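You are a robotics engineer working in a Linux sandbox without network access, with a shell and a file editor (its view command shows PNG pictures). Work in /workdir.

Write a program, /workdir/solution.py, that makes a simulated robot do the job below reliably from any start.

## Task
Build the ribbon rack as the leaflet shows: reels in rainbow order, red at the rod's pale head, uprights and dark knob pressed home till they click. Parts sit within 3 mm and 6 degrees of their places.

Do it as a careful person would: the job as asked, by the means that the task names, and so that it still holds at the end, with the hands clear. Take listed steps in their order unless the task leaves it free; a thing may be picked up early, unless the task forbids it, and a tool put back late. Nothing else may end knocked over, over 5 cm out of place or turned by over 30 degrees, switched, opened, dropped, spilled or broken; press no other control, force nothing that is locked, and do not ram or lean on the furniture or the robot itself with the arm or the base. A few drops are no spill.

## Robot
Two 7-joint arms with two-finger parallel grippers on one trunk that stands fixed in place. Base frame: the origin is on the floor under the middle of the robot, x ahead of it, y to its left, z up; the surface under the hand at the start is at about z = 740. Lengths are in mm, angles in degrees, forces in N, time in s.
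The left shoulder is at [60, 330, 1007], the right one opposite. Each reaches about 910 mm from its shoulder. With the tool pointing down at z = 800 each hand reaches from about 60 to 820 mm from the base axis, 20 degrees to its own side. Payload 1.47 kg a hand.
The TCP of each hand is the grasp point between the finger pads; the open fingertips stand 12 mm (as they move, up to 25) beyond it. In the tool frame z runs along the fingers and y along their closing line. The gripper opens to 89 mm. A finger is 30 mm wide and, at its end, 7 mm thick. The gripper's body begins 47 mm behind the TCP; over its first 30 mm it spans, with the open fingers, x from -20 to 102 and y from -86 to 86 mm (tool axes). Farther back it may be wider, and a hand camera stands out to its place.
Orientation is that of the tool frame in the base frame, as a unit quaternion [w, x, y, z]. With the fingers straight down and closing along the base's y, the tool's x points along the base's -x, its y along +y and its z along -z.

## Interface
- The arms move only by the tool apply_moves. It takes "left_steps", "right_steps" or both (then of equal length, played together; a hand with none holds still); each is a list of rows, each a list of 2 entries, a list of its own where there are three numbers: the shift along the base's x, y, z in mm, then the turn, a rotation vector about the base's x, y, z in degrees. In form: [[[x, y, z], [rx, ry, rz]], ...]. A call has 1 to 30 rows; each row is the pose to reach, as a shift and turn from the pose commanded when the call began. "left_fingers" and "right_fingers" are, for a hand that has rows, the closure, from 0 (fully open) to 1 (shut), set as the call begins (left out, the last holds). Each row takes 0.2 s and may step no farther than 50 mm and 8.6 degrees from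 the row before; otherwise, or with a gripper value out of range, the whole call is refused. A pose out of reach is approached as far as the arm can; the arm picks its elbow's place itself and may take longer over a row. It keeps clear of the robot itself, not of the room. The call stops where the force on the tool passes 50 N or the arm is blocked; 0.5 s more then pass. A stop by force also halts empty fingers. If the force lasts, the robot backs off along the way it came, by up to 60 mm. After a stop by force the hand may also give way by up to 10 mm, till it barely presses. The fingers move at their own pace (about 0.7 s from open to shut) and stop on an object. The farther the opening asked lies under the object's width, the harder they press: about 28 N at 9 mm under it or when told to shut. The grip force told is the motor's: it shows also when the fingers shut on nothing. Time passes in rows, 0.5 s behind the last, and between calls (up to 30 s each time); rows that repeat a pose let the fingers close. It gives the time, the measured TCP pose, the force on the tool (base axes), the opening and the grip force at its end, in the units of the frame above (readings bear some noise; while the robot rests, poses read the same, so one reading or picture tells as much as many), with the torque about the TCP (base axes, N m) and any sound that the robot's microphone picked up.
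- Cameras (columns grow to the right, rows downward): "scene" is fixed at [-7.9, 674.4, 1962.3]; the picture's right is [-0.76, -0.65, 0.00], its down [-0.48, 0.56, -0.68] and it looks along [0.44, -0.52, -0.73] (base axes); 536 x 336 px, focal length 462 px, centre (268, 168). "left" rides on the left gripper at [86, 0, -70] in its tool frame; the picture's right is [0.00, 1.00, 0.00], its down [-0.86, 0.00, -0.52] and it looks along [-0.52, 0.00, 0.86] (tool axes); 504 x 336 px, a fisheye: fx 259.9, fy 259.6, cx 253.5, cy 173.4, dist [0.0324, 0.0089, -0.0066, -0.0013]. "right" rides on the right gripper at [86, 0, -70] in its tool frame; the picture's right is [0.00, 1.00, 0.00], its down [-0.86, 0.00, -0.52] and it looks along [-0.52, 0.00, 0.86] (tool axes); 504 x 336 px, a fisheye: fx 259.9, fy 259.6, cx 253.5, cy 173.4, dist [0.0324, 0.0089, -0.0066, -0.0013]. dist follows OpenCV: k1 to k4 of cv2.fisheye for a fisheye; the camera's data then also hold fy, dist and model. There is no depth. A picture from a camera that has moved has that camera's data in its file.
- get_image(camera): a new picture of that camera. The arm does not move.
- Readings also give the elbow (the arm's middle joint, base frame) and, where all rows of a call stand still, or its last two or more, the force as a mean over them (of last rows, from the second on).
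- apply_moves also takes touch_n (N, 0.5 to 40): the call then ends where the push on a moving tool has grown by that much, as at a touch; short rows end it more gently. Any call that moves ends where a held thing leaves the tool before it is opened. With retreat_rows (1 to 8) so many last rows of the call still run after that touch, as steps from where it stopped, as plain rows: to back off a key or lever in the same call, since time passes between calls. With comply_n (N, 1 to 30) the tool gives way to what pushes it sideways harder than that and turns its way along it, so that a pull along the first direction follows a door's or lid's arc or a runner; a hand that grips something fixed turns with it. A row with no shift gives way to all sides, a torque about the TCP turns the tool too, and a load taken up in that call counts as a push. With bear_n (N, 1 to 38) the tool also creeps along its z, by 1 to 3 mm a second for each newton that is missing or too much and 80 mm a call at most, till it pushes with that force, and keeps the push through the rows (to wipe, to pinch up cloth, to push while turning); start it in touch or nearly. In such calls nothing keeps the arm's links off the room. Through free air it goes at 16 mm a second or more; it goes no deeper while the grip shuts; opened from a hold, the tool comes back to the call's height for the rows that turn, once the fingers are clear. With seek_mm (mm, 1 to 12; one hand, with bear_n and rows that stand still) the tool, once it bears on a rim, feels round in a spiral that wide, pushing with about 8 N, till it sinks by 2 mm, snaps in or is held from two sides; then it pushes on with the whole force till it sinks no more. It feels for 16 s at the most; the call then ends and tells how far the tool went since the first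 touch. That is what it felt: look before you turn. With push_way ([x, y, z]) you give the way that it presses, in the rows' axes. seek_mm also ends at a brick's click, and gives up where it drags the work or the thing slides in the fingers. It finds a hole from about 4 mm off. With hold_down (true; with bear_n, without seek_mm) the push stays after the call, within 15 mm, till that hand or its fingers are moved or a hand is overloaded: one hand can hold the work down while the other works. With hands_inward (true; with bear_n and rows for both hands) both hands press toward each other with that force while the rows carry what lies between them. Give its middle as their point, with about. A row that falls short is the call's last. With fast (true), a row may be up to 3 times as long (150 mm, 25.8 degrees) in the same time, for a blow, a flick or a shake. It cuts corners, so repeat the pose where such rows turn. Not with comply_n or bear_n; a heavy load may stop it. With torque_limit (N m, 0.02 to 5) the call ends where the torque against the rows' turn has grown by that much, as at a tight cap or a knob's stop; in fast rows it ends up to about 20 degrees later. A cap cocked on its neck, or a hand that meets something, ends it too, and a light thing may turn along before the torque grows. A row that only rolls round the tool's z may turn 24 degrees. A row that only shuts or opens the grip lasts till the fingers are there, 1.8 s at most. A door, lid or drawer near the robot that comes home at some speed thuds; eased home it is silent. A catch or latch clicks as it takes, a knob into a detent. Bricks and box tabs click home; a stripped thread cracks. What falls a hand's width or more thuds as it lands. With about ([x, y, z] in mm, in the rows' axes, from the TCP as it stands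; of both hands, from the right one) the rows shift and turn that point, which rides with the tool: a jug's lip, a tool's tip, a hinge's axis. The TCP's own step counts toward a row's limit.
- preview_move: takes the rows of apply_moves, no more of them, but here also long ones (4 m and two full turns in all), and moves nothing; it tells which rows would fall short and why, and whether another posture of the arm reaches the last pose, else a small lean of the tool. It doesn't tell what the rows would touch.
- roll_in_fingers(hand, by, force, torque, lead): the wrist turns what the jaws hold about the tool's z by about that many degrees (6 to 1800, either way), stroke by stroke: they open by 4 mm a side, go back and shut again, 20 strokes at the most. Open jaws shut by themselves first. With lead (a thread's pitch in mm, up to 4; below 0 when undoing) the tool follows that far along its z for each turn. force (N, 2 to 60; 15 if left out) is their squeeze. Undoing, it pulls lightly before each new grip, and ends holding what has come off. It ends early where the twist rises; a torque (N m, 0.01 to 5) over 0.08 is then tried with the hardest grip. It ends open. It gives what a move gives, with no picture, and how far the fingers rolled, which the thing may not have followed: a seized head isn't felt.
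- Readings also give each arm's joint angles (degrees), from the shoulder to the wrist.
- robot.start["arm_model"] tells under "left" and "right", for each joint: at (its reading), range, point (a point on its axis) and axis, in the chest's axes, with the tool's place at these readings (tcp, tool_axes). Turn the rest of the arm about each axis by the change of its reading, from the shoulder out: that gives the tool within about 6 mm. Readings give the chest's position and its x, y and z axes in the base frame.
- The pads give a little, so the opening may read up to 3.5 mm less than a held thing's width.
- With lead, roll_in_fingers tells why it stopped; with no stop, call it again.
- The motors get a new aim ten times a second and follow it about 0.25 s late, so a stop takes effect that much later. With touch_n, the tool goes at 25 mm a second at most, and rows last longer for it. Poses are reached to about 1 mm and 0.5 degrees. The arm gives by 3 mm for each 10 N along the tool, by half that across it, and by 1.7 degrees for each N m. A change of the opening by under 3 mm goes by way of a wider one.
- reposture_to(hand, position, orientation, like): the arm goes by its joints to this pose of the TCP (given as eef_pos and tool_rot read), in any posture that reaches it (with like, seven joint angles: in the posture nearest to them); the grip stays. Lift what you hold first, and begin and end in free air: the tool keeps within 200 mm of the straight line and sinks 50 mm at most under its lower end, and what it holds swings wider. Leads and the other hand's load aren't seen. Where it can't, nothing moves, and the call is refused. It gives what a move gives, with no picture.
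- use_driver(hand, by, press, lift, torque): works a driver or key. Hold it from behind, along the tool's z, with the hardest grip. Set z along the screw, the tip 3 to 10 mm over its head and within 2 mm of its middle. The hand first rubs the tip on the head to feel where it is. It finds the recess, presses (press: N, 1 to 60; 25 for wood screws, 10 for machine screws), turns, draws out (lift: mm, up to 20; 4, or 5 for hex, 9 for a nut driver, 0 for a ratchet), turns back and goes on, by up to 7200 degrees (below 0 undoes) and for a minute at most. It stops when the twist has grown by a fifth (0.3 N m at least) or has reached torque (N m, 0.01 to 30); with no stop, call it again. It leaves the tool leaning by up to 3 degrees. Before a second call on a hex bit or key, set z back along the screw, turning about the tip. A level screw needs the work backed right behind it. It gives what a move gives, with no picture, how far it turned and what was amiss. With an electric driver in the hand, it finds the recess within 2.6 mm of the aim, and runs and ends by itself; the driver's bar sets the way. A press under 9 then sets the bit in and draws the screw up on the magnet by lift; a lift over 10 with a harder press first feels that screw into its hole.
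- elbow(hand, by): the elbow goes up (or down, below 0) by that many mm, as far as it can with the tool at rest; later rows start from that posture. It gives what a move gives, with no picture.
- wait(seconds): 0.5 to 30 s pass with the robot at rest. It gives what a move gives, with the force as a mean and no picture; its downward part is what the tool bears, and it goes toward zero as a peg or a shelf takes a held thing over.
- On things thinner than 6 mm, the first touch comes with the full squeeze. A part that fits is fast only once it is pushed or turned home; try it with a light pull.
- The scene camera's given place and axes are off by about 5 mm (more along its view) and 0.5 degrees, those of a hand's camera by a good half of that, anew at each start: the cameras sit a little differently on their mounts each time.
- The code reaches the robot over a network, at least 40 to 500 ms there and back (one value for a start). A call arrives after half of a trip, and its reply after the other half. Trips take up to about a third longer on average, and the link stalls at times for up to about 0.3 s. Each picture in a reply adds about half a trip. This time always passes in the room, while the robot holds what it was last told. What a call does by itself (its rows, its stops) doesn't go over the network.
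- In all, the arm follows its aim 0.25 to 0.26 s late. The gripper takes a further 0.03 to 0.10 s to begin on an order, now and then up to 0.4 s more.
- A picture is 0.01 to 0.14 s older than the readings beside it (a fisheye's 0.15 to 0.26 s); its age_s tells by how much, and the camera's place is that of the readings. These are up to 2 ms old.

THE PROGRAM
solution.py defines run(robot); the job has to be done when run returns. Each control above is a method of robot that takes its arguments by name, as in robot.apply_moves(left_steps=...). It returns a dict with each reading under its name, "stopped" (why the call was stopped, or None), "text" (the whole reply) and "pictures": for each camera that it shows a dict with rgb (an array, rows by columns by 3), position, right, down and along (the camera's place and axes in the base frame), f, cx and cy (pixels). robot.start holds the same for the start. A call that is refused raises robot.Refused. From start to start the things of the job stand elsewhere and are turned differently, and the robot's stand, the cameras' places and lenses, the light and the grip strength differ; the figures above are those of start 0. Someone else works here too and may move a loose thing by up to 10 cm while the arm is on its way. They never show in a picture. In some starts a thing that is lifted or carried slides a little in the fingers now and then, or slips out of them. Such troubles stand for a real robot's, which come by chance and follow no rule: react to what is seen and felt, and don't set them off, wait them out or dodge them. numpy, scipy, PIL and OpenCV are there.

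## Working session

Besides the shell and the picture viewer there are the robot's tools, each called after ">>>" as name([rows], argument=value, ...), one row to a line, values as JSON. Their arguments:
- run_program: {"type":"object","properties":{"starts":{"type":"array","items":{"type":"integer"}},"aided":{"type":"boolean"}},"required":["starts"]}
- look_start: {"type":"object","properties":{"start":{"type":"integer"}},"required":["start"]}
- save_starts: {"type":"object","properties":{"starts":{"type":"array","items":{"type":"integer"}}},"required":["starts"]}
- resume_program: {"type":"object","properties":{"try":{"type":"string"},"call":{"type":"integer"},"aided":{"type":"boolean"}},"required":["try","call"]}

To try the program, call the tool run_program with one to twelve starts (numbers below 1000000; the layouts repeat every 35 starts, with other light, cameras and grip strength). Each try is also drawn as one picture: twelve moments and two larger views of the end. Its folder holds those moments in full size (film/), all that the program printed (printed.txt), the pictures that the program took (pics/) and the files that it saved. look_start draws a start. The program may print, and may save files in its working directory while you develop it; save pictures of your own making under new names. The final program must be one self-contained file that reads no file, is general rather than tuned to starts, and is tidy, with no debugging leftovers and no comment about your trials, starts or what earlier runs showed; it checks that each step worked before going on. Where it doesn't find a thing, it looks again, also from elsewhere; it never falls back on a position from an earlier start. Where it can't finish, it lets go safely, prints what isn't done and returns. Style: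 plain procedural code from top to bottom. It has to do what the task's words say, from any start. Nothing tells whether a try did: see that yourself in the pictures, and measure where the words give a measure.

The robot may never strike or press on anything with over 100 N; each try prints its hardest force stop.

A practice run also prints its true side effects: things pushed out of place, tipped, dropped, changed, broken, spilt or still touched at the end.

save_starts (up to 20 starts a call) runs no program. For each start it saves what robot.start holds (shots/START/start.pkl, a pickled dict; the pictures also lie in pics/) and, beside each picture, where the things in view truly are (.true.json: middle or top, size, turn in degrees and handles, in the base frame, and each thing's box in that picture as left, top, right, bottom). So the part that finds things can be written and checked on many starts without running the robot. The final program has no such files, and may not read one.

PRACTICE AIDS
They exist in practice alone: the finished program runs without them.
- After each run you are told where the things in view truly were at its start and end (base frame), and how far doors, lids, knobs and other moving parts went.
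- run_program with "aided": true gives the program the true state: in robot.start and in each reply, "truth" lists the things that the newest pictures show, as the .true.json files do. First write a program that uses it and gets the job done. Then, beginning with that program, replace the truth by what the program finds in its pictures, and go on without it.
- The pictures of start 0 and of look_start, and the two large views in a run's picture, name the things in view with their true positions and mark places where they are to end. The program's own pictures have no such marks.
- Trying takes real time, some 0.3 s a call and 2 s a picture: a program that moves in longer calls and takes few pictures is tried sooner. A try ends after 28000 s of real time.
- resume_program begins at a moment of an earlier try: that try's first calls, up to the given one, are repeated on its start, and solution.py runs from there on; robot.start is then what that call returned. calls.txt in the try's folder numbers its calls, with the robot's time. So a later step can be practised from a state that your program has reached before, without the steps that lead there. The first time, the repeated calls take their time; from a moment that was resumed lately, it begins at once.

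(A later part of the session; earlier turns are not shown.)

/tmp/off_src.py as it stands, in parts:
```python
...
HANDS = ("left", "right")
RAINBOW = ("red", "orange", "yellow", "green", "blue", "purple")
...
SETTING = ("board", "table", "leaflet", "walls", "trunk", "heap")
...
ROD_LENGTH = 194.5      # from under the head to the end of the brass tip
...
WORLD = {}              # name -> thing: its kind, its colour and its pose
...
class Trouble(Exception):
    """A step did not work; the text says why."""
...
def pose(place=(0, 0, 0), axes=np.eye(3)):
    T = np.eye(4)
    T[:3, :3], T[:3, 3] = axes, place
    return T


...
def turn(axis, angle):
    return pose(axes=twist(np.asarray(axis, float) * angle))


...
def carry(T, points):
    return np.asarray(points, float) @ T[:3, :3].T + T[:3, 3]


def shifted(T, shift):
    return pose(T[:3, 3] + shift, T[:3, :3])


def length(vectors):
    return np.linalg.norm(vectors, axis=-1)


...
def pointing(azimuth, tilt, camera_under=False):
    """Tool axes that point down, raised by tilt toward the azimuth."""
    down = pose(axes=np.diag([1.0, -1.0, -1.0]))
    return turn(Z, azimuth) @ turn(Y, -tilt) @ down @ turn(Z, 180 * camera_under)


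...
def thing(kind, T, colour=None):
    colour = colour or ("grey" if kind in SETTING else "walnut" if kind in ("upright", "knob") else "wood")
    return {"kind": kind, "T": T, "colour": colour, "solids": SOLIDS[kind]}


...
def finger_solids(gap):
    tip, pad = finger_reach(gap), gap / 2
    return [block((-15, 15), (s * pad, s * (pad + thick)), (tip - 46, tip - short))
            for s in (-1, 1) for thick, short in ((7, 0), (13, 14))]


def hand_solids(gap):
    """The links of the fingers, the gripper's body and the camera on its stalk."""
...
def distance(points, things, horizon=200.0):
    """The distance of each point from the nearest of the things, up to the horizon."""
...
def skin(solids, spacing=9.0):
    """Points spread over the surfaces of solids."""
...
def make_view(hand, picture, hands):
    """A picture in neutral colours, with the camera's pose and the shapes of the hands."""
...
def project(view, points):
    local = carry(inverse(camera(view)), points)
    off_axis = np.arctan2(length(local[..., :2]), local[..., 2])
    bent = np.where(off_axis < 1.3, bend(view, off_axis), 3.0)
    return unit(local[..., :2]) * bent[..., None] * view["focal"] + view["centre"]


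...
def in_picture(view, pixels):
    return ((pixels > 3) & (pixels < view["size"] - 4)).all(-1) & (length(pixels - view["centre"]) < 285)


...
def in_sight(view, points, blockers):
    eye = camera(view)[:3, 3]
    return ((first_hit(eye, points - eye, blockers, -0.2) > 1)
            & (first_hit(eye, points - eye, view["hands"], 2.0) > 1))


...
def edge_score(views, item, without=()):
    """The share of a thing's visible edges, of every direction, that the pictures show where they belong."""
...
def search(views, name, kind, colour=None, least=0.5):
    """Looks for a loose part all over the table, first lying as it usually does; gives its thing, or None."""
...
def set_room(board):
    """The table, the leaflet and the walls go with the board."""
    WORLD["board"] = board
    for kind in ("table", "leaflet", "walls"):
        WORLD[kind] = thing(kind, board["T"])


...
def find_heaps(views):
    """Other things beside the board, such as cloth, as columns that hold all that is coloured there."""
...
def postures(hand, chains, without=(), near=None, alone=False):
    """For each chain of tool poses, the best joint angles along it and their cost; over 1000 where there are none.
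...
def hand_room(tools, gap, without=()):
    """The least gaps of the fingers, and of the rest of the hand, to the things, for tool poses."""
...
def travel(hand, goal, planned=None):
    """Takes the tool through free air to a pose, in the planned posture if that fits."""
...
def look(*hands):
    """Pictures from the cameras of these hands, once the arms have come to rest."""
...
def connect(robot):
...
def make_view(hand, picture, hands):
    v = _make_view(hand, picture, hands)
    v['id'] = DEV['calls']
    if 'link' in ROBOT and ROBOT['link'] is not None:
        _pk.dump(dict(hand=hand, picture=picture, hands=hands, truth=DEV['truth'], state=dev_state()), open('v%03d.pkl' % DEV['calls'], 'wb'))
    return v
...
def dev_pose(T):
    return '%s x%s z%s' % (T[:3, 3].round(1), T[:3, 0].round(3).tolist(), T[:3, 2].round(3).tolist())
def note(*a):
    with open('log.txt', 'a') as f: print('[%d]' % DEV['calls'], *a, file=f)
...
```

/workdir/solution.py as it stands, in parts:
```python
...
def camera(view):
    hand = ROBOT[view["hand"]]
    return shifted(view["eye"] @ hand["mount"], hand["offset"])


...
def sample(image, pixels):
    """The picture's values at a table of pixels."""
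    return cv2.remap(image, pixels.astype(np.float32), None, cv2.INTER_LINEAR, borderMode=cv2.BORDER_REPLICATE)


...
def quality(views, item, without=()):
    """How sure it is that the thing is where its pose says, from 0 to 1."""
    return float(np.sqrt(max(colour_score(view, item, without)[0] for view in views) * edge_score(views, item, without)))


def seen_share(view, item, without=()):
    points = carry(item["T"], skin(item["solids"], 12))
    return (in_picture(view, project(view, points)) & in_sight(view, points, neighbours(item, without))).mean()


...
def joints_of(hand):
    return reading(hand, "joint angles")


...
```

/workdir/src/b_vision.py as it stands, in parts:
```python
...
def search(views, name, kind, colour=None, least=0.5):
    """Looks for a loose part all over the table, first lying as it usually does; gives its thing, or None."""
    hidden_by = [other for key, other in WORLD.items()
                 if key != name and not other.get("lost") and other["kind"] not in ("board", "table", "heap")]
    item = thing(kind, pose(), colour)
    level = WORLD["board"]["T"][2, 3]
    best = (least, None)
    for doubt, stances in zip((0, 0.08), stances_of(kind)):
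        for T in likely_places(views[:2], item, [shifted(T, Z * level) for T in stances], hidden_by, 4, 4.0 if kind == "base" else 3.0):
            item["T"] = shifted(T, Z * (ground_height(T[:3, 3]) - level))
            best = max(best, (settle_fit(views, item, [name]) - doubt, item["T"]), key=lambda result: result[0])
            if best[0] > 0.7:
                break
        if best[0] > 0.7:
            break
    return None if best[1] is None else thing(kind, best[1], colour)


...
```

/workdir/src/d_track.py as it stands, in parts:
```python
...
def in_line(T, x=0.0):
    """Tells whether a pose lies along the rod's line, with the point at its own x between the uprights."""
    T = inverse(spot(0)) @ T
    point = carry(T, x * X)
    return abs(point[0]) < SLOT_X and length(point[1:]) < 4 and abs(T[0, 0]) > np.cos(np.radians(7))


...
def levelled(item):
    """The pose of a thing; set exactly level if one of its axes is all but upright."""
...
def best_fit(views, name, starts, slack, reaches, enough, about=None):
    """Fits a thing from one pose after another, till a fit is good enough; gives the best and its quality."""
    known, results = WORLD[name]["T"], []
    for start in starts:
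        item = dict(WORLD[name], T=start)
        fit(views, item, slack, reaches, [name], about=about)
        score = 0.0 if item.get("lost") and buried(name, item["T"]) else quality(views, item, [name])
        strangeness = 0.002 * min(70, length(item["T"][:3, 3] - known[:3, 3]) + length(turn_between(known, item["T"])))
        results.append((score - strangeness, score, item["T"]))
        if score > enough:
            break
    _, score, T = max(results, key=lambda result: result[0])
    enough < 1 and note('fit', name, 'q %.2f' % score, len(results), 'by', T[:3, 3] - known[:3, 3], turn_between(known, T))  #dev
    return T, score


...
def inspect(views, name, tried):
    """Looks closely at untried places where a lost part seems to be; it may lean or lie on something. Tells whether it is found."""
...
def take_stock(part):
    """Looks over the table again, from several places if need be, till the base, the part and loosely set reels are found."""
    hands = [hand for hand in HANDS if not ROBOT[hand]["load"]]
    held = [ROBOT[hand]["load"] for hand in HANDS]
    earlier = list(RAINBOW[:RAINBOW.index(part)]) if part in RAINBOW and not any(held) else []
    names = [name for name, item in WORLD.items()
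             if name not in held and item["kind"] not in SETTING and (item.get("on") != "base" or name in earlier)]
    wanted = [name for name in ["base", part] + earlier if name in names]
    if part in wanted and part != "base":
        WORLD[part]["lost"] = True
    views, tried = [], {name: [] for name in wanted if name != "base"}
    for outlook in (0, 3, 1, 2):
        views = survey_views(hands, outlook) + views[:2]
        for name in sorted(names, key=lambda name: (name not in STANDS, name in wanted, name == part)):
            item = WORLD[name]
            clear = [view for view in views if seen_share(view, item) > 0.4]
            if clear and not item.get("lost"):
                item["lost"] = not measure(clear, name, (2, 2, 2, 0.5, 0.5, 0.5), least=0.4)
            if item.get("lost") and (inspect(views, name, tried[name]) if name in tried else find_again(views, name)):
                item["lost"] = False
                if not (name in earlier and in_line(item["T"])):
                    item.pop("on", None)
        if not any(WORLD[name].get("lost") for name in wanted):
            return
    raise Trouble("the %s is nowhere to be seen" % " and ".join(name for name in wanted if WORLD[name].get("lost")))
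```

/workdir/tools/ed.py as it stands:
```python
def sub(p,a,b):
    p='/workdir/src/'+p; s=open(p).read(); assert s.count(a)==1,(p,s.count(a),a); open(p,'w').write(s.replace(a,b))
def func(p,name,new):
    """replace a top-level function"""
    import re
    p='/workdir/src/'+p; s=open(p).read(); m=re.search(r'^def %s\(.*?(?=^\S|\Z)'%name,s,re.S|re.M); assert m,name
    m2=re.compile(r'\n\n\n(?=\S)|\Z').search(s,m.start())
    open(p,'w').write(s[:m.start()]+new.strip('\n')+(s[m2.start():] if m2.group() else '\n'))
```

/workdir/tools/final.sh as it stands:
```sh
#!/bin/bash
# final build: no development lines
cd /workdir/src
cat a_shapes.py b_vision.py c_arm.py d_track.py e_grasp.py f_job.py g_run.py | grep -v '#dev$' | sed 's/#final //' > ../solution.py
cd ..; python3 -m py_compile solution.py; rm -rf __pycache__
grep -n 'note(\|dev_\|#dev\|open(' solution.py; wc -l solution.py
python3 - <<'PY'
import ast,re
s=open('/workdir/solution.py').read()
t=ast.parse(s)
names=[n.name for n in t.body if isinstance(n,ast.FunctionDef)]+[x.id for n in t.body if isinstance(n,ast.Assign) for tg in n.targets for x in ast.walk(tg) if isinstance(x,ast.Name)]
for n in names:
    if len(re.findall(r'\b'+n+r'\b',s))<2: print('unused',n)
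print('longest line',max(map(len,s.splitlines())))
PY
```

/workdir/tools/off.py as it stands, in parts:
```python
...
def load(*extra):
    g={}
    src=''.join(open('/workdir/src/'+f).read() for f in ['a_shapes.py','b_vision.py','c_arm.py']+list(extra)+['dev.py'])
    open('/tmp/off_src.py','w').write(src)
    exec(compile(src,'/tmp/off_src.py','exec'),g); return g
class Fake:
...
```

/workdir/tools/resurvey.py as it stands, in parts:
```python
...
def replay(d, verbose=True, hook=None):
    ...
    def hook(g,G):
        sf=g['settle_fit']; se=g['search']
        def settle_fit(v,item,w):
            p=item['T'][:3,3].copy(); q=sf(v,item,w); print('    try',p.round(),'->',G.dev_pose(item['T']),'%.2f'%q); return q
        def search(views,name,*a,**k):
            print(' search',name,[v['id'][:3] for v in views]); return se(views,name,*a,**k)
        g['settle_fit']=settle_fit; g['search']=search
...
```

View /workdir/v/a.png

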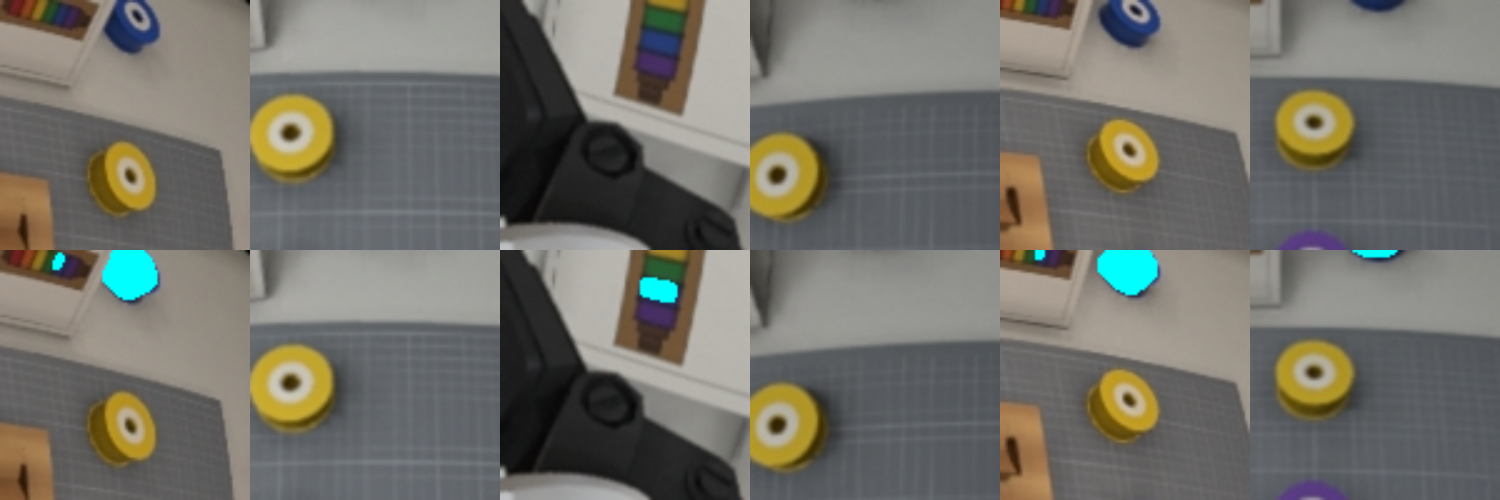

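```bash
cd /workdir && export OMP_NUM_THREADS=1 OPENBLAS_NUM_THREADS=1; cat > tools/cover.py <<'EOF'
import sys; sys.path.insert(0,'/workdir/tools')
from off import *
import numpy as np, cv2
g=load('d_track.py'); g['note']=lambda*a:None; G=type('G',(),{'__getattr__':lambda s,k:g[k]})()
fk=Fake(0); G.connect(fk); g['ROBOT']['link']=None
by=float(sys.argv[1]); outl=eval(sys.argv[2])
G.set_room(G.thing('board',G.pose((623,by,748.7))@G.turn(G.Z,90)))
M=G.pose((86,0,-70),np.array([[0,1,0],[-.8545,0,-.5195],[-.5195,0,.8545]]).T)
xs,ys=np.arange(1000,150,-10),np.arange(760,-700,-10)
P=np.stack(np.meshgrid(xs,ys,755.,indexing='ij'),-1)[:,:,0]
ims=[];tot=0
for ahead,aside,tilt,az,zz in outl:
    cov=np.zeros(P.shape[:2]+(3,),np.uint8)
    for k,h in enumerate(G.HANDS):
        s=1 if h=='left' else -1
        T=G.shifted(G.pointing(az*s,tilt),(ahead,20+aside*s,zz)); C=T@M
        J,c=G.postures(h,[[T]],alone=True); print((ahead,aside,tilt,az,zz),h,'cost %.1f'%c[0],'room',np.round(G.hand_room([T],89),0).ravel(),J[0,0].round())
        pic=dict(fk.start['pictures'][h],position=C[:3,3],right=C[:3,0],down=C[:3,1],along=C[:3,2])
        v=G.make_view(h,pic,[{"T":T,"solids":G.finger_solids(89)+G.hand_solids(89)[:3]}])
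        ok=np.ones(P.shape[:2],bool).ravel()
        for d in ((28,0,12),(-28,0,12),(0,28,0),(0,-28,0)):
            Q=P.reshape(-1,3)+d; ok&=G.in_picture(v,G.project(v,Q))
        ok&=G.in_sight(v,P.reshape(-1,3),[g['WORLD']['leaflet']])
        cov[...,1+k]=(ok*np.clip(255*(380/G.length(P.reshape(-1,3)-C[:3,3]))**1.5,0,255)).reshape(P.shape[:2])
    ims.append(cov); tot=np.maximum(tot,cov)
ims.append(tot)
out=[]
for im in ims:
    im=cv2.resize(im,None,fx=3,fy=3,interpolation=cv2.INTER_NEAREST)
    f=lambda x,y:(int((760-y)*.3),int((1000-x)*.3))
    cv2.rectangle(im,f(783,by+360),f(463,by-360),(255,255,255)); cv2.rectangle(im,f(1003,by+630),f(203,by-630),(255,0,0)); out.append(im)
while len(out)%3: out.append(out[0]*0)
cv2.imwrite('/workdir/v/a.png',np.vstack([np.hstack(out[i:i+3]) for i in range(0,len(out),3)]))
EOF
python3 tools/cover.py 50 "[(500,230,28,0,1080),(560,330,22,0,1080),(430,150,36,0,1080),(340,170,8,0,1080),(600,370,50,0,1080)]"
```

```text
(500, 230, 28, 0, 1080) left cost 3.9 room [30. 30.] [ 13. -26.  -0. 134.  -9.  45.  17.]
(500, 230, 28, 0, 1080) right cost 4.6 room [30. 30.] [ 19. -24.  -0. 132. -12.  46.  25.]
(560, 330, 22, 0, 1080) left cost 4.0 room [30. 30.] [ -1. -13.  -1. 119.   1.  51.  -3.]
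(560, 330, 22, 0, 1080) right cost 4.6 room [30. 30.] [  1. -13.   2. 119.  -1.  51.   3.]
(430, 150, 36, 0, 1080) left cost 4.0 room [30. 30.] [ 33. -38.  -2. 144. -27.  45.  45.]
(430, 150, 36, 0, 1080) right cost 4.8 room [30. 30.] [ 33. -33.   3. 141. -27.  45.  51.]
(340, 170, 8, 0, 1080) left cost 3.7 room [30. 30.] [ 31. -38.  -1. 134.  -5.  78.  31.]
(340, 170, 8, 0, 1080) right cost 4.6 room [30. 30.] [ 33. -34.   3. 131.  -3.  77.  35.]
(600, 370, 50, 0, 1080) left cost 7.0 room [30. 30.] [ -1. -15.  -4. 137.  21.   8. -25.]
(600, 370, 50, 0, 1080) right cost 7.1 room [30. 30.] [  3. -15.  -5. 138.   3.   7.  -5.]
```

View /workdir/v/a.png

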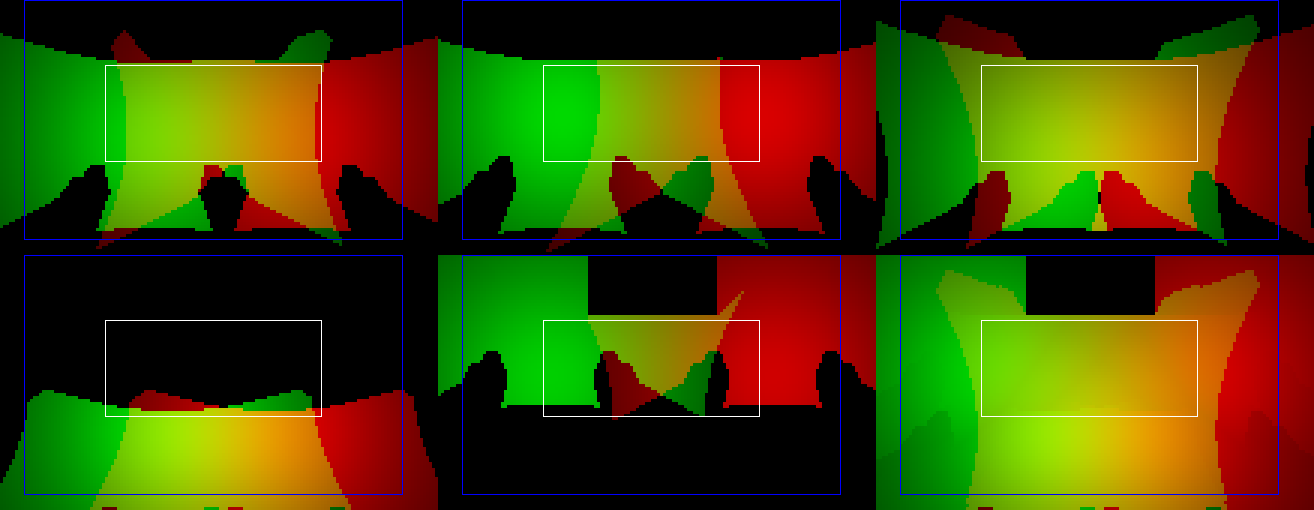

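```bash
cd /workdir && export OMP_NUM_THREADS=1 OPENBLAS_NUM_THREADS=1; python3 tools/cover.py 150 "[(660,360,35,0,1080),(690,360,30,0,1080),(640,360,38,0,1080),(660,330,35,0,1080),(700,340,28,0,1080)]"; grep -h -o "grey project board middle \[[^]]*\], turned [-0-9.]*" -r runs/*/printed.txt 2>/dev/null | sort | uniq -c | head; python3 - <<'EOF'
import json,glob,collections
c=collections.Counter(); R=collections.defaultdict(list)
for f in glob.glob('/workdir/shots/*/pics/*scene*.true.json'):
    j=json.load(open(f)); j=j if isinstance(j,list) else j.get('things',j)
    for a in j:
        if 'board' in a['name']: c[(tuple(a['centre']),a.get('yaw'))]+=1
        if 'reel' in a['name'] or 'knob' in a['name'] or 'base' in a['name']: R[a['name']].append(a['centre'])
print(c)
import numpy as np
for k,v in R.items(): print(k,len(v),np.min(v,0),np.max(v,0))
EOF
```

```text
(660, 360, 35, 0, 1080) left cost 4.4 room [30. 30.] [ -1.   0.  -4. 113.   6.  33.  -9.]
(660, 360, 35, 0, 1080) right cost 4.7 room [30. 30.] [-29.  -0.  28. 113.   2.  32.  -2.]
(690, 360, 30, 0, 1080) left cost 4.2 room [30. 30.] [ -6.   8.   0. 100.   4.  42.  -7.]
(690, 360, 30, 0, 1080) right cost 4.8 room [30. 30.] [ -3.   8.   2. 101.   0.  42.  -1.]
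(640, 360, 38, 0, 1080) left cost 4.5 room [30. 30.] [ -1.  -5.  -5. 120.   7.  27. -10.]
(640, 360, 38, 0, 1080) right cost 4.8 room [30. 30.] [  1.  -5.  -2. 121.   1.  27.  -2.]
(660, 330, 35, 0, 1080) left cost 4.2 room [30. 30.] [ -1.  -0.  -2. 113.   2.  32.  -4.]
(660, 330, 35, 0, 1080) right cost 4.6 room [30. 30.] [-30.  -0.  32. 113.  -2.  32.   3.]
(700, 340, 28, 0, 1080) left cost 4.2 room [30. 30.] [-6. 11.  3. 95.  1. 46. -4.]
(700, 340, 28, 0, 1080) right cost 4.8 room [30. 30.] [-3. 11.  4. 96. -2. 46.  2.]
Counter({((623.0, 50.0, 744.0), -90.0): 24, ((623.0, 150.0, 744.0), -90.0): 3, ((623.0, 100.0, 744.0), -90.0): 2, ((623.0, -50.0, 744.0), -90.0): 1, ((623.0, 0.0, 744.0), -90.0): 1})
ribbon rack base 35 [445. -50. 766.] [731. 246. 769.]
red ribbon reel 35 [ 558. -433.  752.] [ 706. -208.  761.]
orange ribbon reel 35 [ 434. -139.  752.] [582. 110. 761.]
yellow ribbon reel 35 [ 682. -250.  761.] [748. -50. 761.]
green ribbon reel 35 [ 412. -328.  752.] [538. -49. 761.]
blue ribbon reel 35 [ 665. -414.  752.] [ 892. -172.  761.]
purple ribbon reel 35 [ 580. -257.  761.] [670. -17. 761.]
walnut end knob 35 [ 398. -198.  749.] [617.  78. 758.]
```

View /workdir/v/a.png

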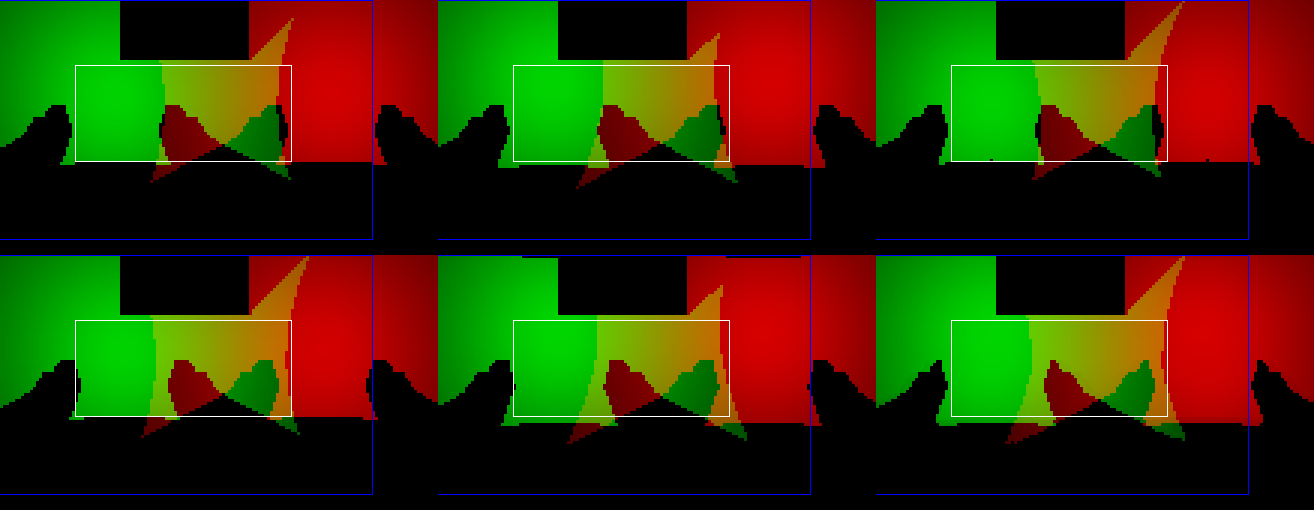

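```bash
cd /workdir && cat tools/ed.py && grep -n "survey_views\|seats_of\|find_all" src/*.py tools/*.py | grep -v "^src/blob" && sed -n '/^def seats_of/,/^def find_again/p' src/d_track.py
```

```text
def sub(p,a,b):
    p='/workdir/src/'+p; s=open(p).read(); assert s.count(a)==1,(p,s.count(a),a); open(p,'w').write(s.replace(a,b))
def func(p,name,new):
    """replace a top-level function"""
    import re
    p='/workdir/src/'+p; s=open(p).read(); m=re.search(r'^def %s\(.*?(?=^\S|\Z)'%name,s,re.S|re.M); assert m,name
    m2=re.compile(r'\n\n\n(?=\S)|\Z').search(s,m.start())
    open(p,'w').write(s[:m.start()]+new.strip('\n')+(s[m2.start():] if m2.group() else '\n'))
src/d_track.py:82:def survey_views(hands, outlook):
src/d_track.py:114:def seats_of(name):
src/d_track.py:121:def find_all(views):
src/d_track.py:131:        stand, seats = seats_of(name)
src/d_track.py:141:        views = survey_views(HANDS, attempt % 3)
src/d_track.py:161:        if find_all(views + seen["left"][1:] + seen["right"][1:] if attempt == 1 else views):
src/d_track.py:165:        views = survey_views(HANDS, attempt % 3)
src/d_track.py:194:    guesses = [item.setdefault("last", item["T"])] + (seats_of(name)[1] if item["kind"] in ("upright", "rod") else [])
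src/d_track.py:233:        views = survey_views(hands, outlook) + views[:2]
tools/dry.py:61:        G.survey_views(G.HANDS,0); G.park('left')
tools/resurvey.py:28:    g['survey_views']=lambda hands,o: look(*hands)
def seats_of(name):
    """The thing in which an upright or the rod is handed out, and the poses that it can have there."""
    if name == "rod":
        return "cradle", [WORLD["cradle"]["T"] @ turn(Z, angle) @ pose((80, 0, 25.5)) for angle in (0, 180)]
    return "holder", [WORLD["holder"]["T"] @ pose((-28 if name == "upright 1" else 28, 0, 58))]


def find_all(views):
    """Finds the parts that are not known yet; tells whether none is missing."""
    loose = [(name, name, None) for name in ("holder", "cradle")] + [(colour, "reel", colour) for colour in RAINBOW]
    for name, kind, colour in loose + [("knob", "knob", None)]:
        item = None if name in WORLD else search(views, name, kind, colour)
        if item:
            WORLD[name] = dict(item, T=levelled(item))
    if not all(name in WORLD for name in RAINBOW + ("holder", "cradle", "knob")):
        return False
    for name in ("upright 1", "upright 2", "rod"):
        stand, seats = seats_of(name)
        options = [dict(thing(name.split()[0], T), on=stand) for T in seats]
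        WORLD[name] = max(options, key=lambda item: edge_score(views, item))
    return True


def survey():
    """Calibrates both cameras and finds the board and all parts."""
    seen = {}
    for attempt in range(6):
        views = survey_views(HANDS, attempt % 3)
        board = find_board(views)
        if board:
            set_room(board)
            base = search(views, "base", "base", least=0.25)
            if base:
                WORLD["base"] = base
                for hand, view in zip(HANDS, views):
                    seen[hand] = seen.get(hand) or calibrate(hand, view)
                if all(seen.values()):
                    break
    else:
        raise Trouble("the board and the base were not found")
    base = dict(WORLD["base"])
    fit(seen["left"], base, FREE, (3, 2, 1.5), ["base"])
    ROBOT["left"]["offset"] = np.clip(WORLD["base"]["T"][:3, 3] - base["T"][:3, 3], -2, 2)
    note('offset', ROBOT["left"]["offset"])  #dev
    set_room(find_board(views) or board)
    WORLD["base"]["T"] = levelled(WORLD["base"])
    for attempt in range(1, 5):
        if find_all(views + seen["left"][1:] + seen["right"][1:] if attempt == 1 else views):
            find_heaps(seen["left"] + seen["right"])
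            [note(k, dev_pose(w["T"])) for k, w in WORLD.items() if w["kind"] not in SETTING[1:]]  #dev
            return
        views = survey_views(HANDS, attempt % 3)
    raise Trouble("not all parts were found")


def find_again(views, name):
```

```bash
cd /workdir && export OMP_NUM_THREADS=1 OPENBLAS_NUM_THREADS=1; python3 - <<'EOF'
import sys; sys.path.insert(0,'tools')
from ed import *
func('d_track.py','survey_views','''
def survey_views(hands, outlook):
    """Pictures of the table from one of the outlooks."""
    ahead, aside, tilt = OUTLOOKS[outlook]
    for hand in hands:
        travel(hand, shifted(pointing(0, tilt), (ahead, 20 + aside * (1 if hand == "left" else -1), 1080)))
    return look(*hands)
''')
func('d_track.py','seats_of','''
def seats_of(name):
    """The poses in which a part may be handed out: the rod in its cradle, the uprights in their holder."""
    if name == "rod":
        return [WORLD["cradle"]["T"] @ turn(Z, angle) @ pose((80, 0, 25.5)) for angle in (0, 180)]
    if name in HANDED_OUT["holder"]:
        return [WORLD["holder"]["T"] @ pose((-28 if name == "upright 1" else 28, 0, 58))]
    return []
''')
func('d_track.py','find_all','''
def find_all(views, closely=False):
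    """Finds the parts that are not known yet, as a last resort by a close look; tells whether none is missing."""
    names = ("holder", "cradle", *RAINBOW, "knob")
    for name in [name for name in names if name not in WORLD]:
        kind, colour = ("reel", name) if name in RAINBOW else (name, None)
        item = search(views, name, kind, colour)
        if item:
            WORLD[name] = dict(item, T=levelled(item))
        elif closely:
            WORLD[name] = dict(thing(kind, WORLD["board"]["T"], colour), lost=True)
            if not inspect(views, name, []):
                raise Trouble("the %s is nowhere to be seen" % name)
            WORLD[name]["lost"] = False
        for part in HANDED_OUT.get(name, ()) if name in WORLD else ():
            options = [dict(thing(part.split()[0], T), on=name) for T in seats_of(part)]
            WORLD[part] = max(options, key=lambda option: edge_score(views, option))
    return all(name in WORLD for name in names)
''')
sub('d_track.py','''    for attempt in range(6):
        views = survey_views(HANDS, attempt % 3)
        board''','''    for outlook in ("middle", "wide", "narrow") * 2:
        views = survey_views(HANDS, outlook)
        board''')
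sub('d_track.py','''    for attempt in range(1, 5):
        if find_all(views + seen["left"][1:] + seen["right"][1:] if attempt == 1 else views):
            find_heaps(seen["left"] + seen["right"])
            [note(k, dev_pose(w["T"])) for k, w in WORLD.items() if w["kind"] not in SETTING[1:]]  #dev
            return
        views = survey_views(HANDS, attempt % 3)
    raise Trouble("not all parts were found")
''','''    views += seen["left"][1:] + seen["right"][1:]
    for outlook in ("far", "wide", "near", "narrow"):
        if find_all(views):
            break
        views = survey_views(HANDS, outlook) + views
    else:
        find_all(views, closely=True)
    find_heaps(seen["left"] + seen["right"])
    [note(k, dev_pose(w["T"])) for k, w in WORLD.items() if w["kind"] not in SETTING[1:]]  #dev
''')
sub('d_track.py','''    guesses = [item.setdefault("last", item["T"])] + (seats_of(name)[1] if item["kind"] in ("upright", "rod") else [])''','''    guesses = [item.setdefault("last", item["T"])] + seats_of(name)''')
sub('d_track.py','for outlook in (0, 3, 1, 2):','for outlook in OUTLOOKS:')
EOF
head -20 src/d_track.py; sed -i 's/G.survey_views(G.HANDS,0)/G.survey_views(G.HANDS,"middle")/' tools/dry.py
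```

```text
# ---------------------------------------------------------------- keeping track of the things

def spot(x, up=0.0):
    """A pose on the rod's line of the rack, or above it."""
    return WORLD["base"]["T"] @ pose((x, 0, AXIS_HEIGHT + up))


def on_rack(name):
    """Where a part is, along the rack's axes, from the middle of the rod's line."""
    return carry(inverse(spot(0)), WORLD[name]["T"][:3, 3])


def along_rack():
    return WORLD["base"]["T"][:3, 0]


def in_line(T, x=0.0):
    """Tells whether a pose lies along the rod's line, with the point at its own x between the uprights."""
```

```bash
cd /workdir && export OMP_NUM_THREADS=1 OPENBLAS_NUM_THREADS=1; python3 - <<'EOF'
import sys; sys.path.insert(0,'tools')
from ed import *
sub('d_track.py','''
# ---------------------------------------------------------------- keeping track of the things

''','''
# ---------------------------------------------------------------- keeping track of the things

# Where the hands stand to look over the table: how far ahead, how far aside and how much tilted.
OUTLOOKS = {"middle": (500, 230, 28), "near": (340, 170, 8), "far": (660, 340, 33), "wide": (560, 330, 22), "narrow": (430, 150, 36)}
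HANDED_OUT = {"holder": ("upright 1", "upright 2"), "cradle": ("rod",)}


''')
EOF
tail -c 200 src/c_arm.py | cat -A | tail -4; sed -i -e :a -e '/^\n*$/{$d;N;ba' -e '}' src/c_arm.py; tools/final.sh; python3 - <<'EOF'
import re
s=open('/workdir/solution.py').read(); print([s[:m.start()].count('\n') for m in re.finditer(r'\n{4,}',s)], [s[:m.start()].count('\n') for m in re.finditer(r'[^\n]\n{1,2}(def |# -----)',s)])
EOF
nproc; cat > /tmp/reg.py <<'EOF'
import sys; sys.path.insert(0,'/workdir/tools')
from resurvey import *
d=sys.argv[1]; n=int(d.split('start')[1])%35
out=[]; looks=[]
def hook(g,G):
    sv=g['survey_views']
    def survey_views(h,o):
        looks.append(o)
        if len(looks)>1: raise G.Trouble('needs more looks; missing %s'%[k for k in G.RAINBOW+('knob','holder','cradle') if k not in g['WORLD']])
        return sv(h,o)
    g['survey_views']=survey_views
    es=g['search']; sf=g['settle_fit']
    def search(views,name,*a,**k):
        r=es(views,name,*a,**k)
        if r and name!='base': out.append('%s %.2f'%(name[:3],G.quality([v for v in sorted(views,key=lambda v:G.length(G.camera(v)[:3,3]-r['T'][:3,3])) if G.seen_share(v,r)>.3][:3],r)))
        return r
    g['search']=search
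g,G,ok=replay(d,False,hook)
tr={}
for f in glob.glob('/workdir/shots/%d/pics/*.true.json'%n):
    j=json.load(open(f)); j=j if isinstance(j,list) else j.get('things',j)
    for a in j: tr[a['name']]=a['centre']
W=g['WORLD']; NAME={'knob':'walnut end knob'}; err={}
for k in G.RAINBOW+('knob',):
    t=tr.get(NAME.get(k,k+' ribbon reel'))
    if k in W and t: err[k]=G.length(W[k]['T'][:3,3]-t)
print(d[5:],ok,'worst %s %.1f'%max(err.items(),key=lambda e:e[1]),'rod x',W['rod']['T'][:2,0].round(1) if 'rod' in W else None,' '.join(out))
EOF
ls -d runs/022_* runs/031_* | xargs -P $(nproc) -n1 python3 /tmp/reg.py
```

```text
        ROBOT[hand]["aim"] = tool_of(hand)$
    for hand in HANDS:$
        ROBOT[hand]["home"] = postures(hand, [[home_pose(hand)]], near=SEEDS[7])[0][0, 0]$
$
1947 solution.py
unused run
longest line 160
[] [34, 89, 208, 371, 476, 783, 1269, 1884]
1
022_start100 True worst yellow 1.1 rod x [0. 1.] hol 0.79 cra 0.71 red 0.90 ora 0.92 yel 0.93 gre 0.91 blu 0.91 pur 0.93 kno 0.73
022_start101 True worst knob 4.3 rod x [0. 1.] hol 0.79 cra 0.60 red 0.90 ora 0.87 yel 0.91 gre 0.87 blu 0.90 pur 0.93 kno 0.74
022_start102 True worst orange 2.7 rod x [0. 1.] hol 0.78 cra 0.68 red 0.89 ora 0.90 yel 0.89 gre 0.89 blu 0.90 pur 0.93 kno 0.73
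022_start103 True worst knob 334.5 rod x [0. 1.] hol 0.74 cra 0.73 red 0.91 ora 0.90 yel 0.84 gre 0.91 blu 0.91 pur 0.91 kno 0.31
022_start104 True worst knob 4.4 rod x [-0.  1.] hol 0.76 cra 0.64 red 0.90 ora 0.93 yel 0.92 gre 0.85 blu 0.90 pur 0.94 kno 0.78
022_start105 True worst red 1.4 rod x [0. 1.] hol 0.78 cra 0.71 red 0.89 ora 0.92 yel 0.92 gre 0.90 blu 0.80 pur 0.92 kno 0.82
022_start106 True worst orange 3.1 rod x [0. 1.] hol 0.73 cra 0.64 red 0.91 ora 0.91 yel 0.91 gre 0.86 blu 0.91 pur 0.90 kno 0.83
022_start107 True worst knob 2.6 rod x [0. 1.] hol 0.70 cra 0.62 red 0.86 ora 0.91 yel 0.91 gre 0.86 blu 0.87 pur 0.92 kno 0.72
Trouble needs more looks; missing ['red']
022_start108 False worst knob 5.1 rod x [0. 1.] hol 0.80 cra 0.67 ora 0.88 yel 0.92 gre 0.90 blu 0.89 pur 0.92 kno 0.65
022_start109 True worst knob 3.8 rod x [0. 1.] hol 0.83 cra 0.69 red 0.90 ora 0.91 yel 0.93 gre 0.90 blu 0.92 pur 0.93 kno 0.70
022_start110 True worst green 3.1 rod x [0. 1.] hol 0.74 cra 0.67 red 0.90 ora 0.91 yel 0.90 gre 0.84 blu 0.86 pur 0.91 kno 0.75
Trouble needs more looks; missing ['knob']
022_start111 False worst orange 1.5 rod x [0. 1.] hol 0.78 cra 0.66 red 0.89 ora 0.93 yel 0.91 gre 0.88 blu 0.90 pur 0.94
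031_start112 True worst green 1.9 rod x [0. 1.] hol 0.76 cra 0.63 red 0.87 ora 0.90 yel 0.93 gre 0.91 blu 0.92 pur 0.93 kno 0.73
031_start113 True worst green 2.5 rod x [0. 1.] hol 0.81 cra 0.68 red 0.91 ora 0.95 yel 0.91 gre 0.82 blu 0.91 pur 0.94 kno 0.79
031_start114 True worst green 2.0 rod x [-0.  1.] hol 0.79 cra 0.70 red 0.87 ora 0.90 yel 0.89 gre 0.90 blu 0.88 pur 0.88 kno 0.80
Trouble needs more looks; missing ['red']
031_start115 False worst green 1.9 rod x [0. 1.] hol 0.78 cra 0.70 ora 0.90 yel 0.94 gre 0.92 blu 0.88 pur 0.93 kno 0.83
031_start116 True worst red 1.4 rod x [0. 1.] hol 0.70 cra 0.67 red 0.89 ora 0.93 yel 0.91 gre 0.90 blu 0.84 pur 0.93 kno 0.81
031_start117 True worst knob 2.3 rod x [0. 1.] hol 0.81 cra 0.69 red 0.88 ora 0.91 yel 0.92 gre 0.90 blu 0.91 pur 0.94 kno 0.81
031_start118 True worst orange 2.4 rod x [0. 1.] hol 0.77 cra 0.67 red 0.86 ora 0.89 yel 0.91 gre 0.91 blu 0.90 pur 0.91 kno 0.78
031_start119 True worst blue 2.9 rod x [0. 1.] hol 0.71 cra 0.72 red 0.90 ora 0.92 yel 0.86 gre 0.87 blu 0.89 pur 0.91 kno 0.77
Trouble needs more looks; missing ['red', 'blue']
031_start120 False worst orange 1.4 rod x [0. 1.] hol 0.81 cra 0.66 ora 0.79 yel 0.93 gre 0.92 pur 0.93 kno 0.82
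031_start121 True worst knob 3.2 rod x [0. 1.] hol 0.68 cra 0.69 red 0.88 ora 0.93 yel 0.92 gre 0.86 blu 0.91 pur 0.94 kno 0.78
031_start122 True worst orange 1.6 rod x [0. 1.] hol 0.78 cra 0.70 red 0.90 ora 0.91 yel 0.93 gre 0.93 blu 0.90 pur 0.94 kno 0.80
031_start123 True worst orange 2.5 rod x [0. 1.] hol 0.69 cra 0.63 red 0.82 ora 0.82 yel 0.93 gre 0.90 blu 0.86 pur 0.92 kno 0.77
```

```bash
cd /workdir && export OMP_NUM_THREADS=1 OPENBLAS_NUM_THREADS=1; python3 tools/resurvey.py runs/022_start103 2>&1 | cut -c1-170 | sed -n '/search knob/,$p' | head -30; cat runs/022_start103/printed.txt; grep -h -o '"name": "walnut end knob"[^}]*' shots/33/pics/*left*.true.json | head -2;  python3 tools/resurvey.py runs/022_start111 2>&1 | cut -c1-170 | sed -n '/search knob/,$p' | head -20; grep -h -A8 'walnut end knob' shots/6/pics/*scene*.true.json | tr -d '\n ' | grep -o 'walnutendknob[^}]*' | head -1
```

```text
 search knob ['005', '006', '011', '015', '019', '023', '028', '032', '036', '040']
    try [569. 303. 764.] -> [563.5 323.8 757.9] x[1.0, -0.005, -0.01] z[0.01, 0.0, 1.0] 0.64
    try [569. 303. 764.] -> [563.5 325.1 760.7] x[-1.0, -0.008, -0.001] z[-0.001, -0.005, 1.0] 0.35
    try [557. 309. 764.] -> [563.9 306.4 774.5] x[-0.018, 0.999, 0.037] z[0.001, -0.037, 0.999] 0.17
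    try [557. 309. 764.] -> [563.9 308.  775. ] x[0.01, -1.0, 0.018] z[0.0, 0.018, 1.0] 0.18
board [623.4  49.7 748.7] x[0.003, 1.0, 0.0] z[0.0, -0.0, 1.0]
base [598.1  83.9 748.7] x[-1.0, 0.01, 0.0] z[0.0, 0.0, 1.0]
holder [724.3 299.8 748.8] x[0.006, 1.0, 0.0] z[-0.0, -0.0, 1.0]
upright 1 [724.1 271.8 806.8] x[0.006, 1.0, 0.0] z[-0.0, -0.0, 1.0]
upright 2 [724.5 327.8 806.8] x[0.006, 1.0, 0.0] z[-0.0, -0.0, 1.0]
cradle [554.2 270.4 748.8] x[0.005, 1.0, -0.0] z[0.0, -0.0, 1.0]
rod [554.6 350.4 774.3] x[0.005, 1.0, -0.0] z[0.0, -0.0, 1.0]
red [ 637.4 -302.1  761.7] x[0.0, 0.0, -1.0] z[1.0, -0.0, 0.0]
orange [530.  -15.6 761.9] x[-0.0, -0.0, -1.0] z[1.0, -0.0, -0.0]
yellow [ 723.5 -150.6  761.5] x[-0.0, -0.0, -1.0] z[1.0, -0.0, -0.0]
green [ 488.2 -222.2  761.9] x[-0.0, 0.0, -1.0] z[1.0, 0.0, -0.0]
blue [ 728.5 -250.2  761.9] x[0.0, -0.0, -1.0] z[1.0, 0.0, 0.0]
purple [ 628.3 -140.6  761.3] x[0.0, -0.0, -1.0] z[1.0, -0.0, 0.0]
knob [563.5 323.8 757.9] x[1.0, -0.005, -0.0] z[0.0, 0.0, 1.0]
The ribbon rack is built.
"name": "walnut end knob", "centre": [404.0, 30.0, 749.0], "size": [30.0, 30.0, 18.0], "yaw": 89.0, "tilt": 0, "foot_top_z": [740.0, 758.0], "box": [83, 38, 112, 67]
 search knob ['005', '006', '011', '015', '019', '022', '027', '031', '035', '038']
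    try [554. 312. 758.] -> [556.6 316.3 757.2] x[-0.071, -0.004, -0.997] z[0.997, -0.013, -0.071] 0.31
    try [554. 309. 764.] -> [556.5 317.3 756.9] x[0.002, 1.0, -0.004] z[-0.001, 0.004, 1.0] 0.35
    try [554. 312. 764.] -> [556.5 321.2 758.1] x[0.002, -1.0, 0.003] z[0.0, 0.003, 1.0] 0.37
    try [554. 312. 764.] -> [544.  323.2 759.9] x[-0.487, 0.873, -0.012] z[-0.004, 0.011, 1.0] 0.16
    try [554. 312. 764.] -> [544.9 319.8 769.5] x[0.542, -0.84, 0.017] z[-0.008, 0.016, 1.0] 0.16
 search knob ['043', '044', '005', '006', '011', '015', '019', '022', '027', '031', '035', '038']
    try [407. -18. 749.] -> [398.  -28.8 749.8] x[0.001, 0.015, -1.0] z[1.0, -0.0, 0.001] 0.74
board [622.8  49.2 748.7] x[0.0, 1.0, -0.0] z[0.0, 0.0, 1.0]
base [663.2  49.4 748.3] x[0.002, 1.0, -0.0] z[0.0, 0.0, 1.0]
holder [723.1 299.8 747.9] x[-0.002, 1.0, -0.0] z[0.0, 0.0, 1.0]
upright 1 [723.1 271.8 805.9] x[-0.002, 1.0, -0.0] z[0.0, 0.0, 1.0]
upright 2 [723.1 327.8 805.9] x[-0.002, 1.0, -0.0] z[0.0, 0.0, 1.0]
cradle [552.4 269.3 749.9] x[0.018, 1.0, 0.0] z[0.0, -0.0, 1.0]
rod [553.8 349.3 775.4] x[0.018, 1.0, 0.0] z[0.0, -0.0, 1.0]
red [ 617.7 -296.4  761.4] x[-0.0, 0.0, -1.0] z[1.0, -0.0, -0.0]
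orange [470.5  -1.3 762.4] x[0.0, 0.0, -1.0] z[1.0, -0.0, 0.0]
yellow [ 702.8 -178.9  761.4] x[-0.0, -0.0, -1.0] z[1.0, -0.0, -0.0]
green [ 457.  -201.1  760.8] x[0.298, 0.002, -0.954] z[0.954, -0.0, 0.298]
blue [ 800.5 -352.   751.7] x[-0.0, 0.0, -1.0] z[1.0, -0.0, -0.0]
walnutendknob","centre":[398.0,-28.0,749.0],"size":[30.0,30.0,18.0],"yaw":-96.0,"tilt":0,"foot_top_z":[740.0,758.0],"box":[303,276,317,289]
```

```bash
cd /workdir && export OMP_NUM_THREADS=1 OPENBLAS_NUM_THREADS=1; grep -n "buried" src/[a-g]_*.py; python3 - <<'EOF'
import sys,re; sys.path.insert(0,'tools')
from ed import *
s=open('src/d_track.py').read()
m=re.search(r'def buried.*?\n\n\n',s,re.S); open('src/d_track.py','w').write(s[:m.start()]+s[m.end():])
sub('b_vision.py','''def search(views''','''def buried(item, without):
    """Tells whether a part lies for a good deal inside other things, as it cannot."""
    if item["kind"] == "rod" and in_line(item["T"], -ROD_LENGTH):
        return False
    points = carry(item["T"], skin(item["solids"], 6))
    solid = [other for name, other in WORLD.items() if name not in without and other["kind"] != "heap" and not other.get("lost")]
    return (distance(points, solid, 10.0) < -2.5).mean() > 0.25 or distance(points.mean(0)[None], solid)[0] < 0


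def search(views''')
sub('b_vision.py','''            best = max(best, (settle_fit(views, item, [name]) - doubt, item["T"]), key=lambda result: result[0])
''','''            score = settle_fit(views, item, [name]) - doubt
            if score > best[0] and not buried(item, [name, "board", "table"]):
                best = (score, item["T"])
''')
sub('d_track.py','buried(name, item["T"])','buried(item, [name])')
sub('d_track.py','''        item = search(views, name, kind, colour)
        if item:
            WORLD[name] = dict(item, T=levelled(item))
        elif''','''        item = search(views, name, kind, colour, 0.5 if closely else 0.58)
        if item:
            WORLD[name] = dict(item, T=levelled(item))
        elif''')
EOF
python3 - <<'EOF'
import sys; sys.path.insert(0,'/workdir/tools')
from resurvey import *
def hook(g,G):
    b=g['buried']
    def buried(item,w):
        r=b(item,w); p=G.carry(item['T'],G.skin(item['solids'],6)); so=[o for n,o in g['WORLD'].items() if n not in w]
        print(item['kind'],item['T'][:3,3].round(),r,(G.distance(p,so,10.)<-2.5).mean().round(2),G.distance(p.mean(0)[None],so).round(1), G.distance(p,so,10.).min().round(1)); return r
    g['buried']=buried
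g,G,ok=replay('/workdir/runs/022_start103',False,hook); print(ok,g['WORLD']['knob']['T'][:3,3])
EOF
```

```text
src/d_track.py:53:def buried(name, T):
src/d_track.py:68:        score = 0.0 if item.get("lost") and buried(name, item["T"]) else quality(views, item, [name])
base [602.  83. 746.] False 0.0 [200.] 10.0
holder [724. 300. 749.] False 0.0 [101.4] 10.0
cradle [554. 270. 749.] False 0.0 [138.] 10.0
reel [ 637. -302.  762.] False 0.0 [200.] 10.0
reel [530. -16. 762.] False 0.0 [55.1] 10.0
reel [ 724. -151.  762.] False 0.0 [95.1] 10.0
reel [ 488. -222.  762.] False 0.0 [141.6] 10.0
reel [ 729. -250.  762.] False 0.0 [72.4] 10.0
reel [ 628. -141.  761.] False 0.0 [68.6] 10.0
knob [406.  29. 753.] False 0.0 [77.4] 10.0
True [406.2   29.09 752.65]
```

```bash
cd /workdir && export OMP_NUM_THREADS=1 OPENBLAS_NUM_THREADS=1; python3 - <<'EOF'
import sys; sys.path.insert(0,'/workdir/tools')
from resurvey import *
g,G,ok=replay('/workdir/runs/022_start103',False)
it=G.thing('knob',G.pose((563.5,323.8,757.9))); w=['knob','board','table']
p=G.carry(it['T'],G.skin(it['solids'],6)); so=[o for n,o in g['WORLD'].items() if n not in w]
print(G.buried(it,w),(G.distance(p,so,10.)<-2.5).mean().round(2),G.distance(p.mean(0)[None],so).round(1))
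EOF
cat tools/build.sh; cat src/t_drop3.py; cat > src/t_hide.py <<'EOF'

# test: the wide search fails for some parts during the survey
_search, _survey = search, survey
HIDE = set()
def search(views, name, *a, **k):
    return None if name in HIDE else _search(views, name, *a, **k)
def survey():
    import random
    HIDE.update(random.Random(int(abs(float(joints_of('left')[0])) * 10)).sample(list(RAINBOW) + ['knob', 'knob'], 2)); note('hide', HIDE)
    _survey(); HIDE.clear()
    NAME = {'knob': 'walnut end knob'}
    raise Trouble('survey only: ' + '; '.join('%s %s' % (k, WORLD[k]['T'][:3, 3].round()) for k in RAINBOW + ('knob',)))
EOF
tools/build.sh t_hide.py; tail -15 solution.py
```

```text
True 0.08 [-0.5]
#!/bin/bash
# dev build: build.sh [blob.py]
cd /workdir/src; cat a_shapes.py b_vision.py c_arm.py dev.py d_track.py e_grasp.py f_job.py g_run.py "$@" > ../solution.py; python3 -m py_compile ../solution.py; rm -rf ../__pycache__


import random
_swing = swing
DROPS = {'rng': None, 'done': set(), 'p': {'reel': .25, 'upright': .25, 'rod': .35, 'knob': .4, 'base': .3}}
def swing(hand, goal, joints):
    name = ROBOT[hand]['load']
    if name and name not in DROPS['done']:
        rng = DROPS['rng'] = DROPS['rng'] or random.Random(str(ROBOT['link'].start['left_joint angles']) + str(WORLD['red']['T'][0, 3]))
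        if rng.random() < .7:
            DROPS['done'].add(name)
            if rng.random() < DROPS['p'][WORLD[name]['kind']] * 1.15:
                f = rng.uniform(0, .85); now = joints_of(hand); w = ROBOT[hand]['width']
                mids = np.array([now + u * (joints - now) for u in (f, f + .15)]); place, R = arm_pose(hand, mids)[:2]
                _swing(hand, pose(place[0], R[0]), mids[0])
                note('DROP', name, dev_pose(WORLD[name]['T']))
                move_to(hand, pose(place[1], R[1]), gap=min(OPEN, w + 12), rest=1); move(hand, rest=3, gap=max(0, w - 14))
                return False
    return _swing(hand, goal, joints)
        print("Not done: %s; %s." % (", ".join("%s (%s)" % (step[1].__name__, step[0]) for step in steps), trouble))
    clear_hands()
    dev_report()  #dev

# test: the wide search fails for some parts during the survey
_search, _survey = search, survey
HIDE = set()
def search(views, name, *a, **k):
    return None if name in HIDE else _search(views, name, *a, **k)
def survey():
    import random
    HIDE.update(random.Random(int(abs(float(joints_of('left')[0])) * 10)).sample(list(RAINBOW) + ['knob', 'knob'], 2)); note('hide', HIDE)
    _survey(); HIDE.clear()
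    NAME = {'knob': 'walnut end knob'}
    raise Trouble('survey only: ' + '; '.join('%s %s' % (k, WORLD[k]['T'][:3, 3].round()) for k in RAINBOW + ('knob',)))
```

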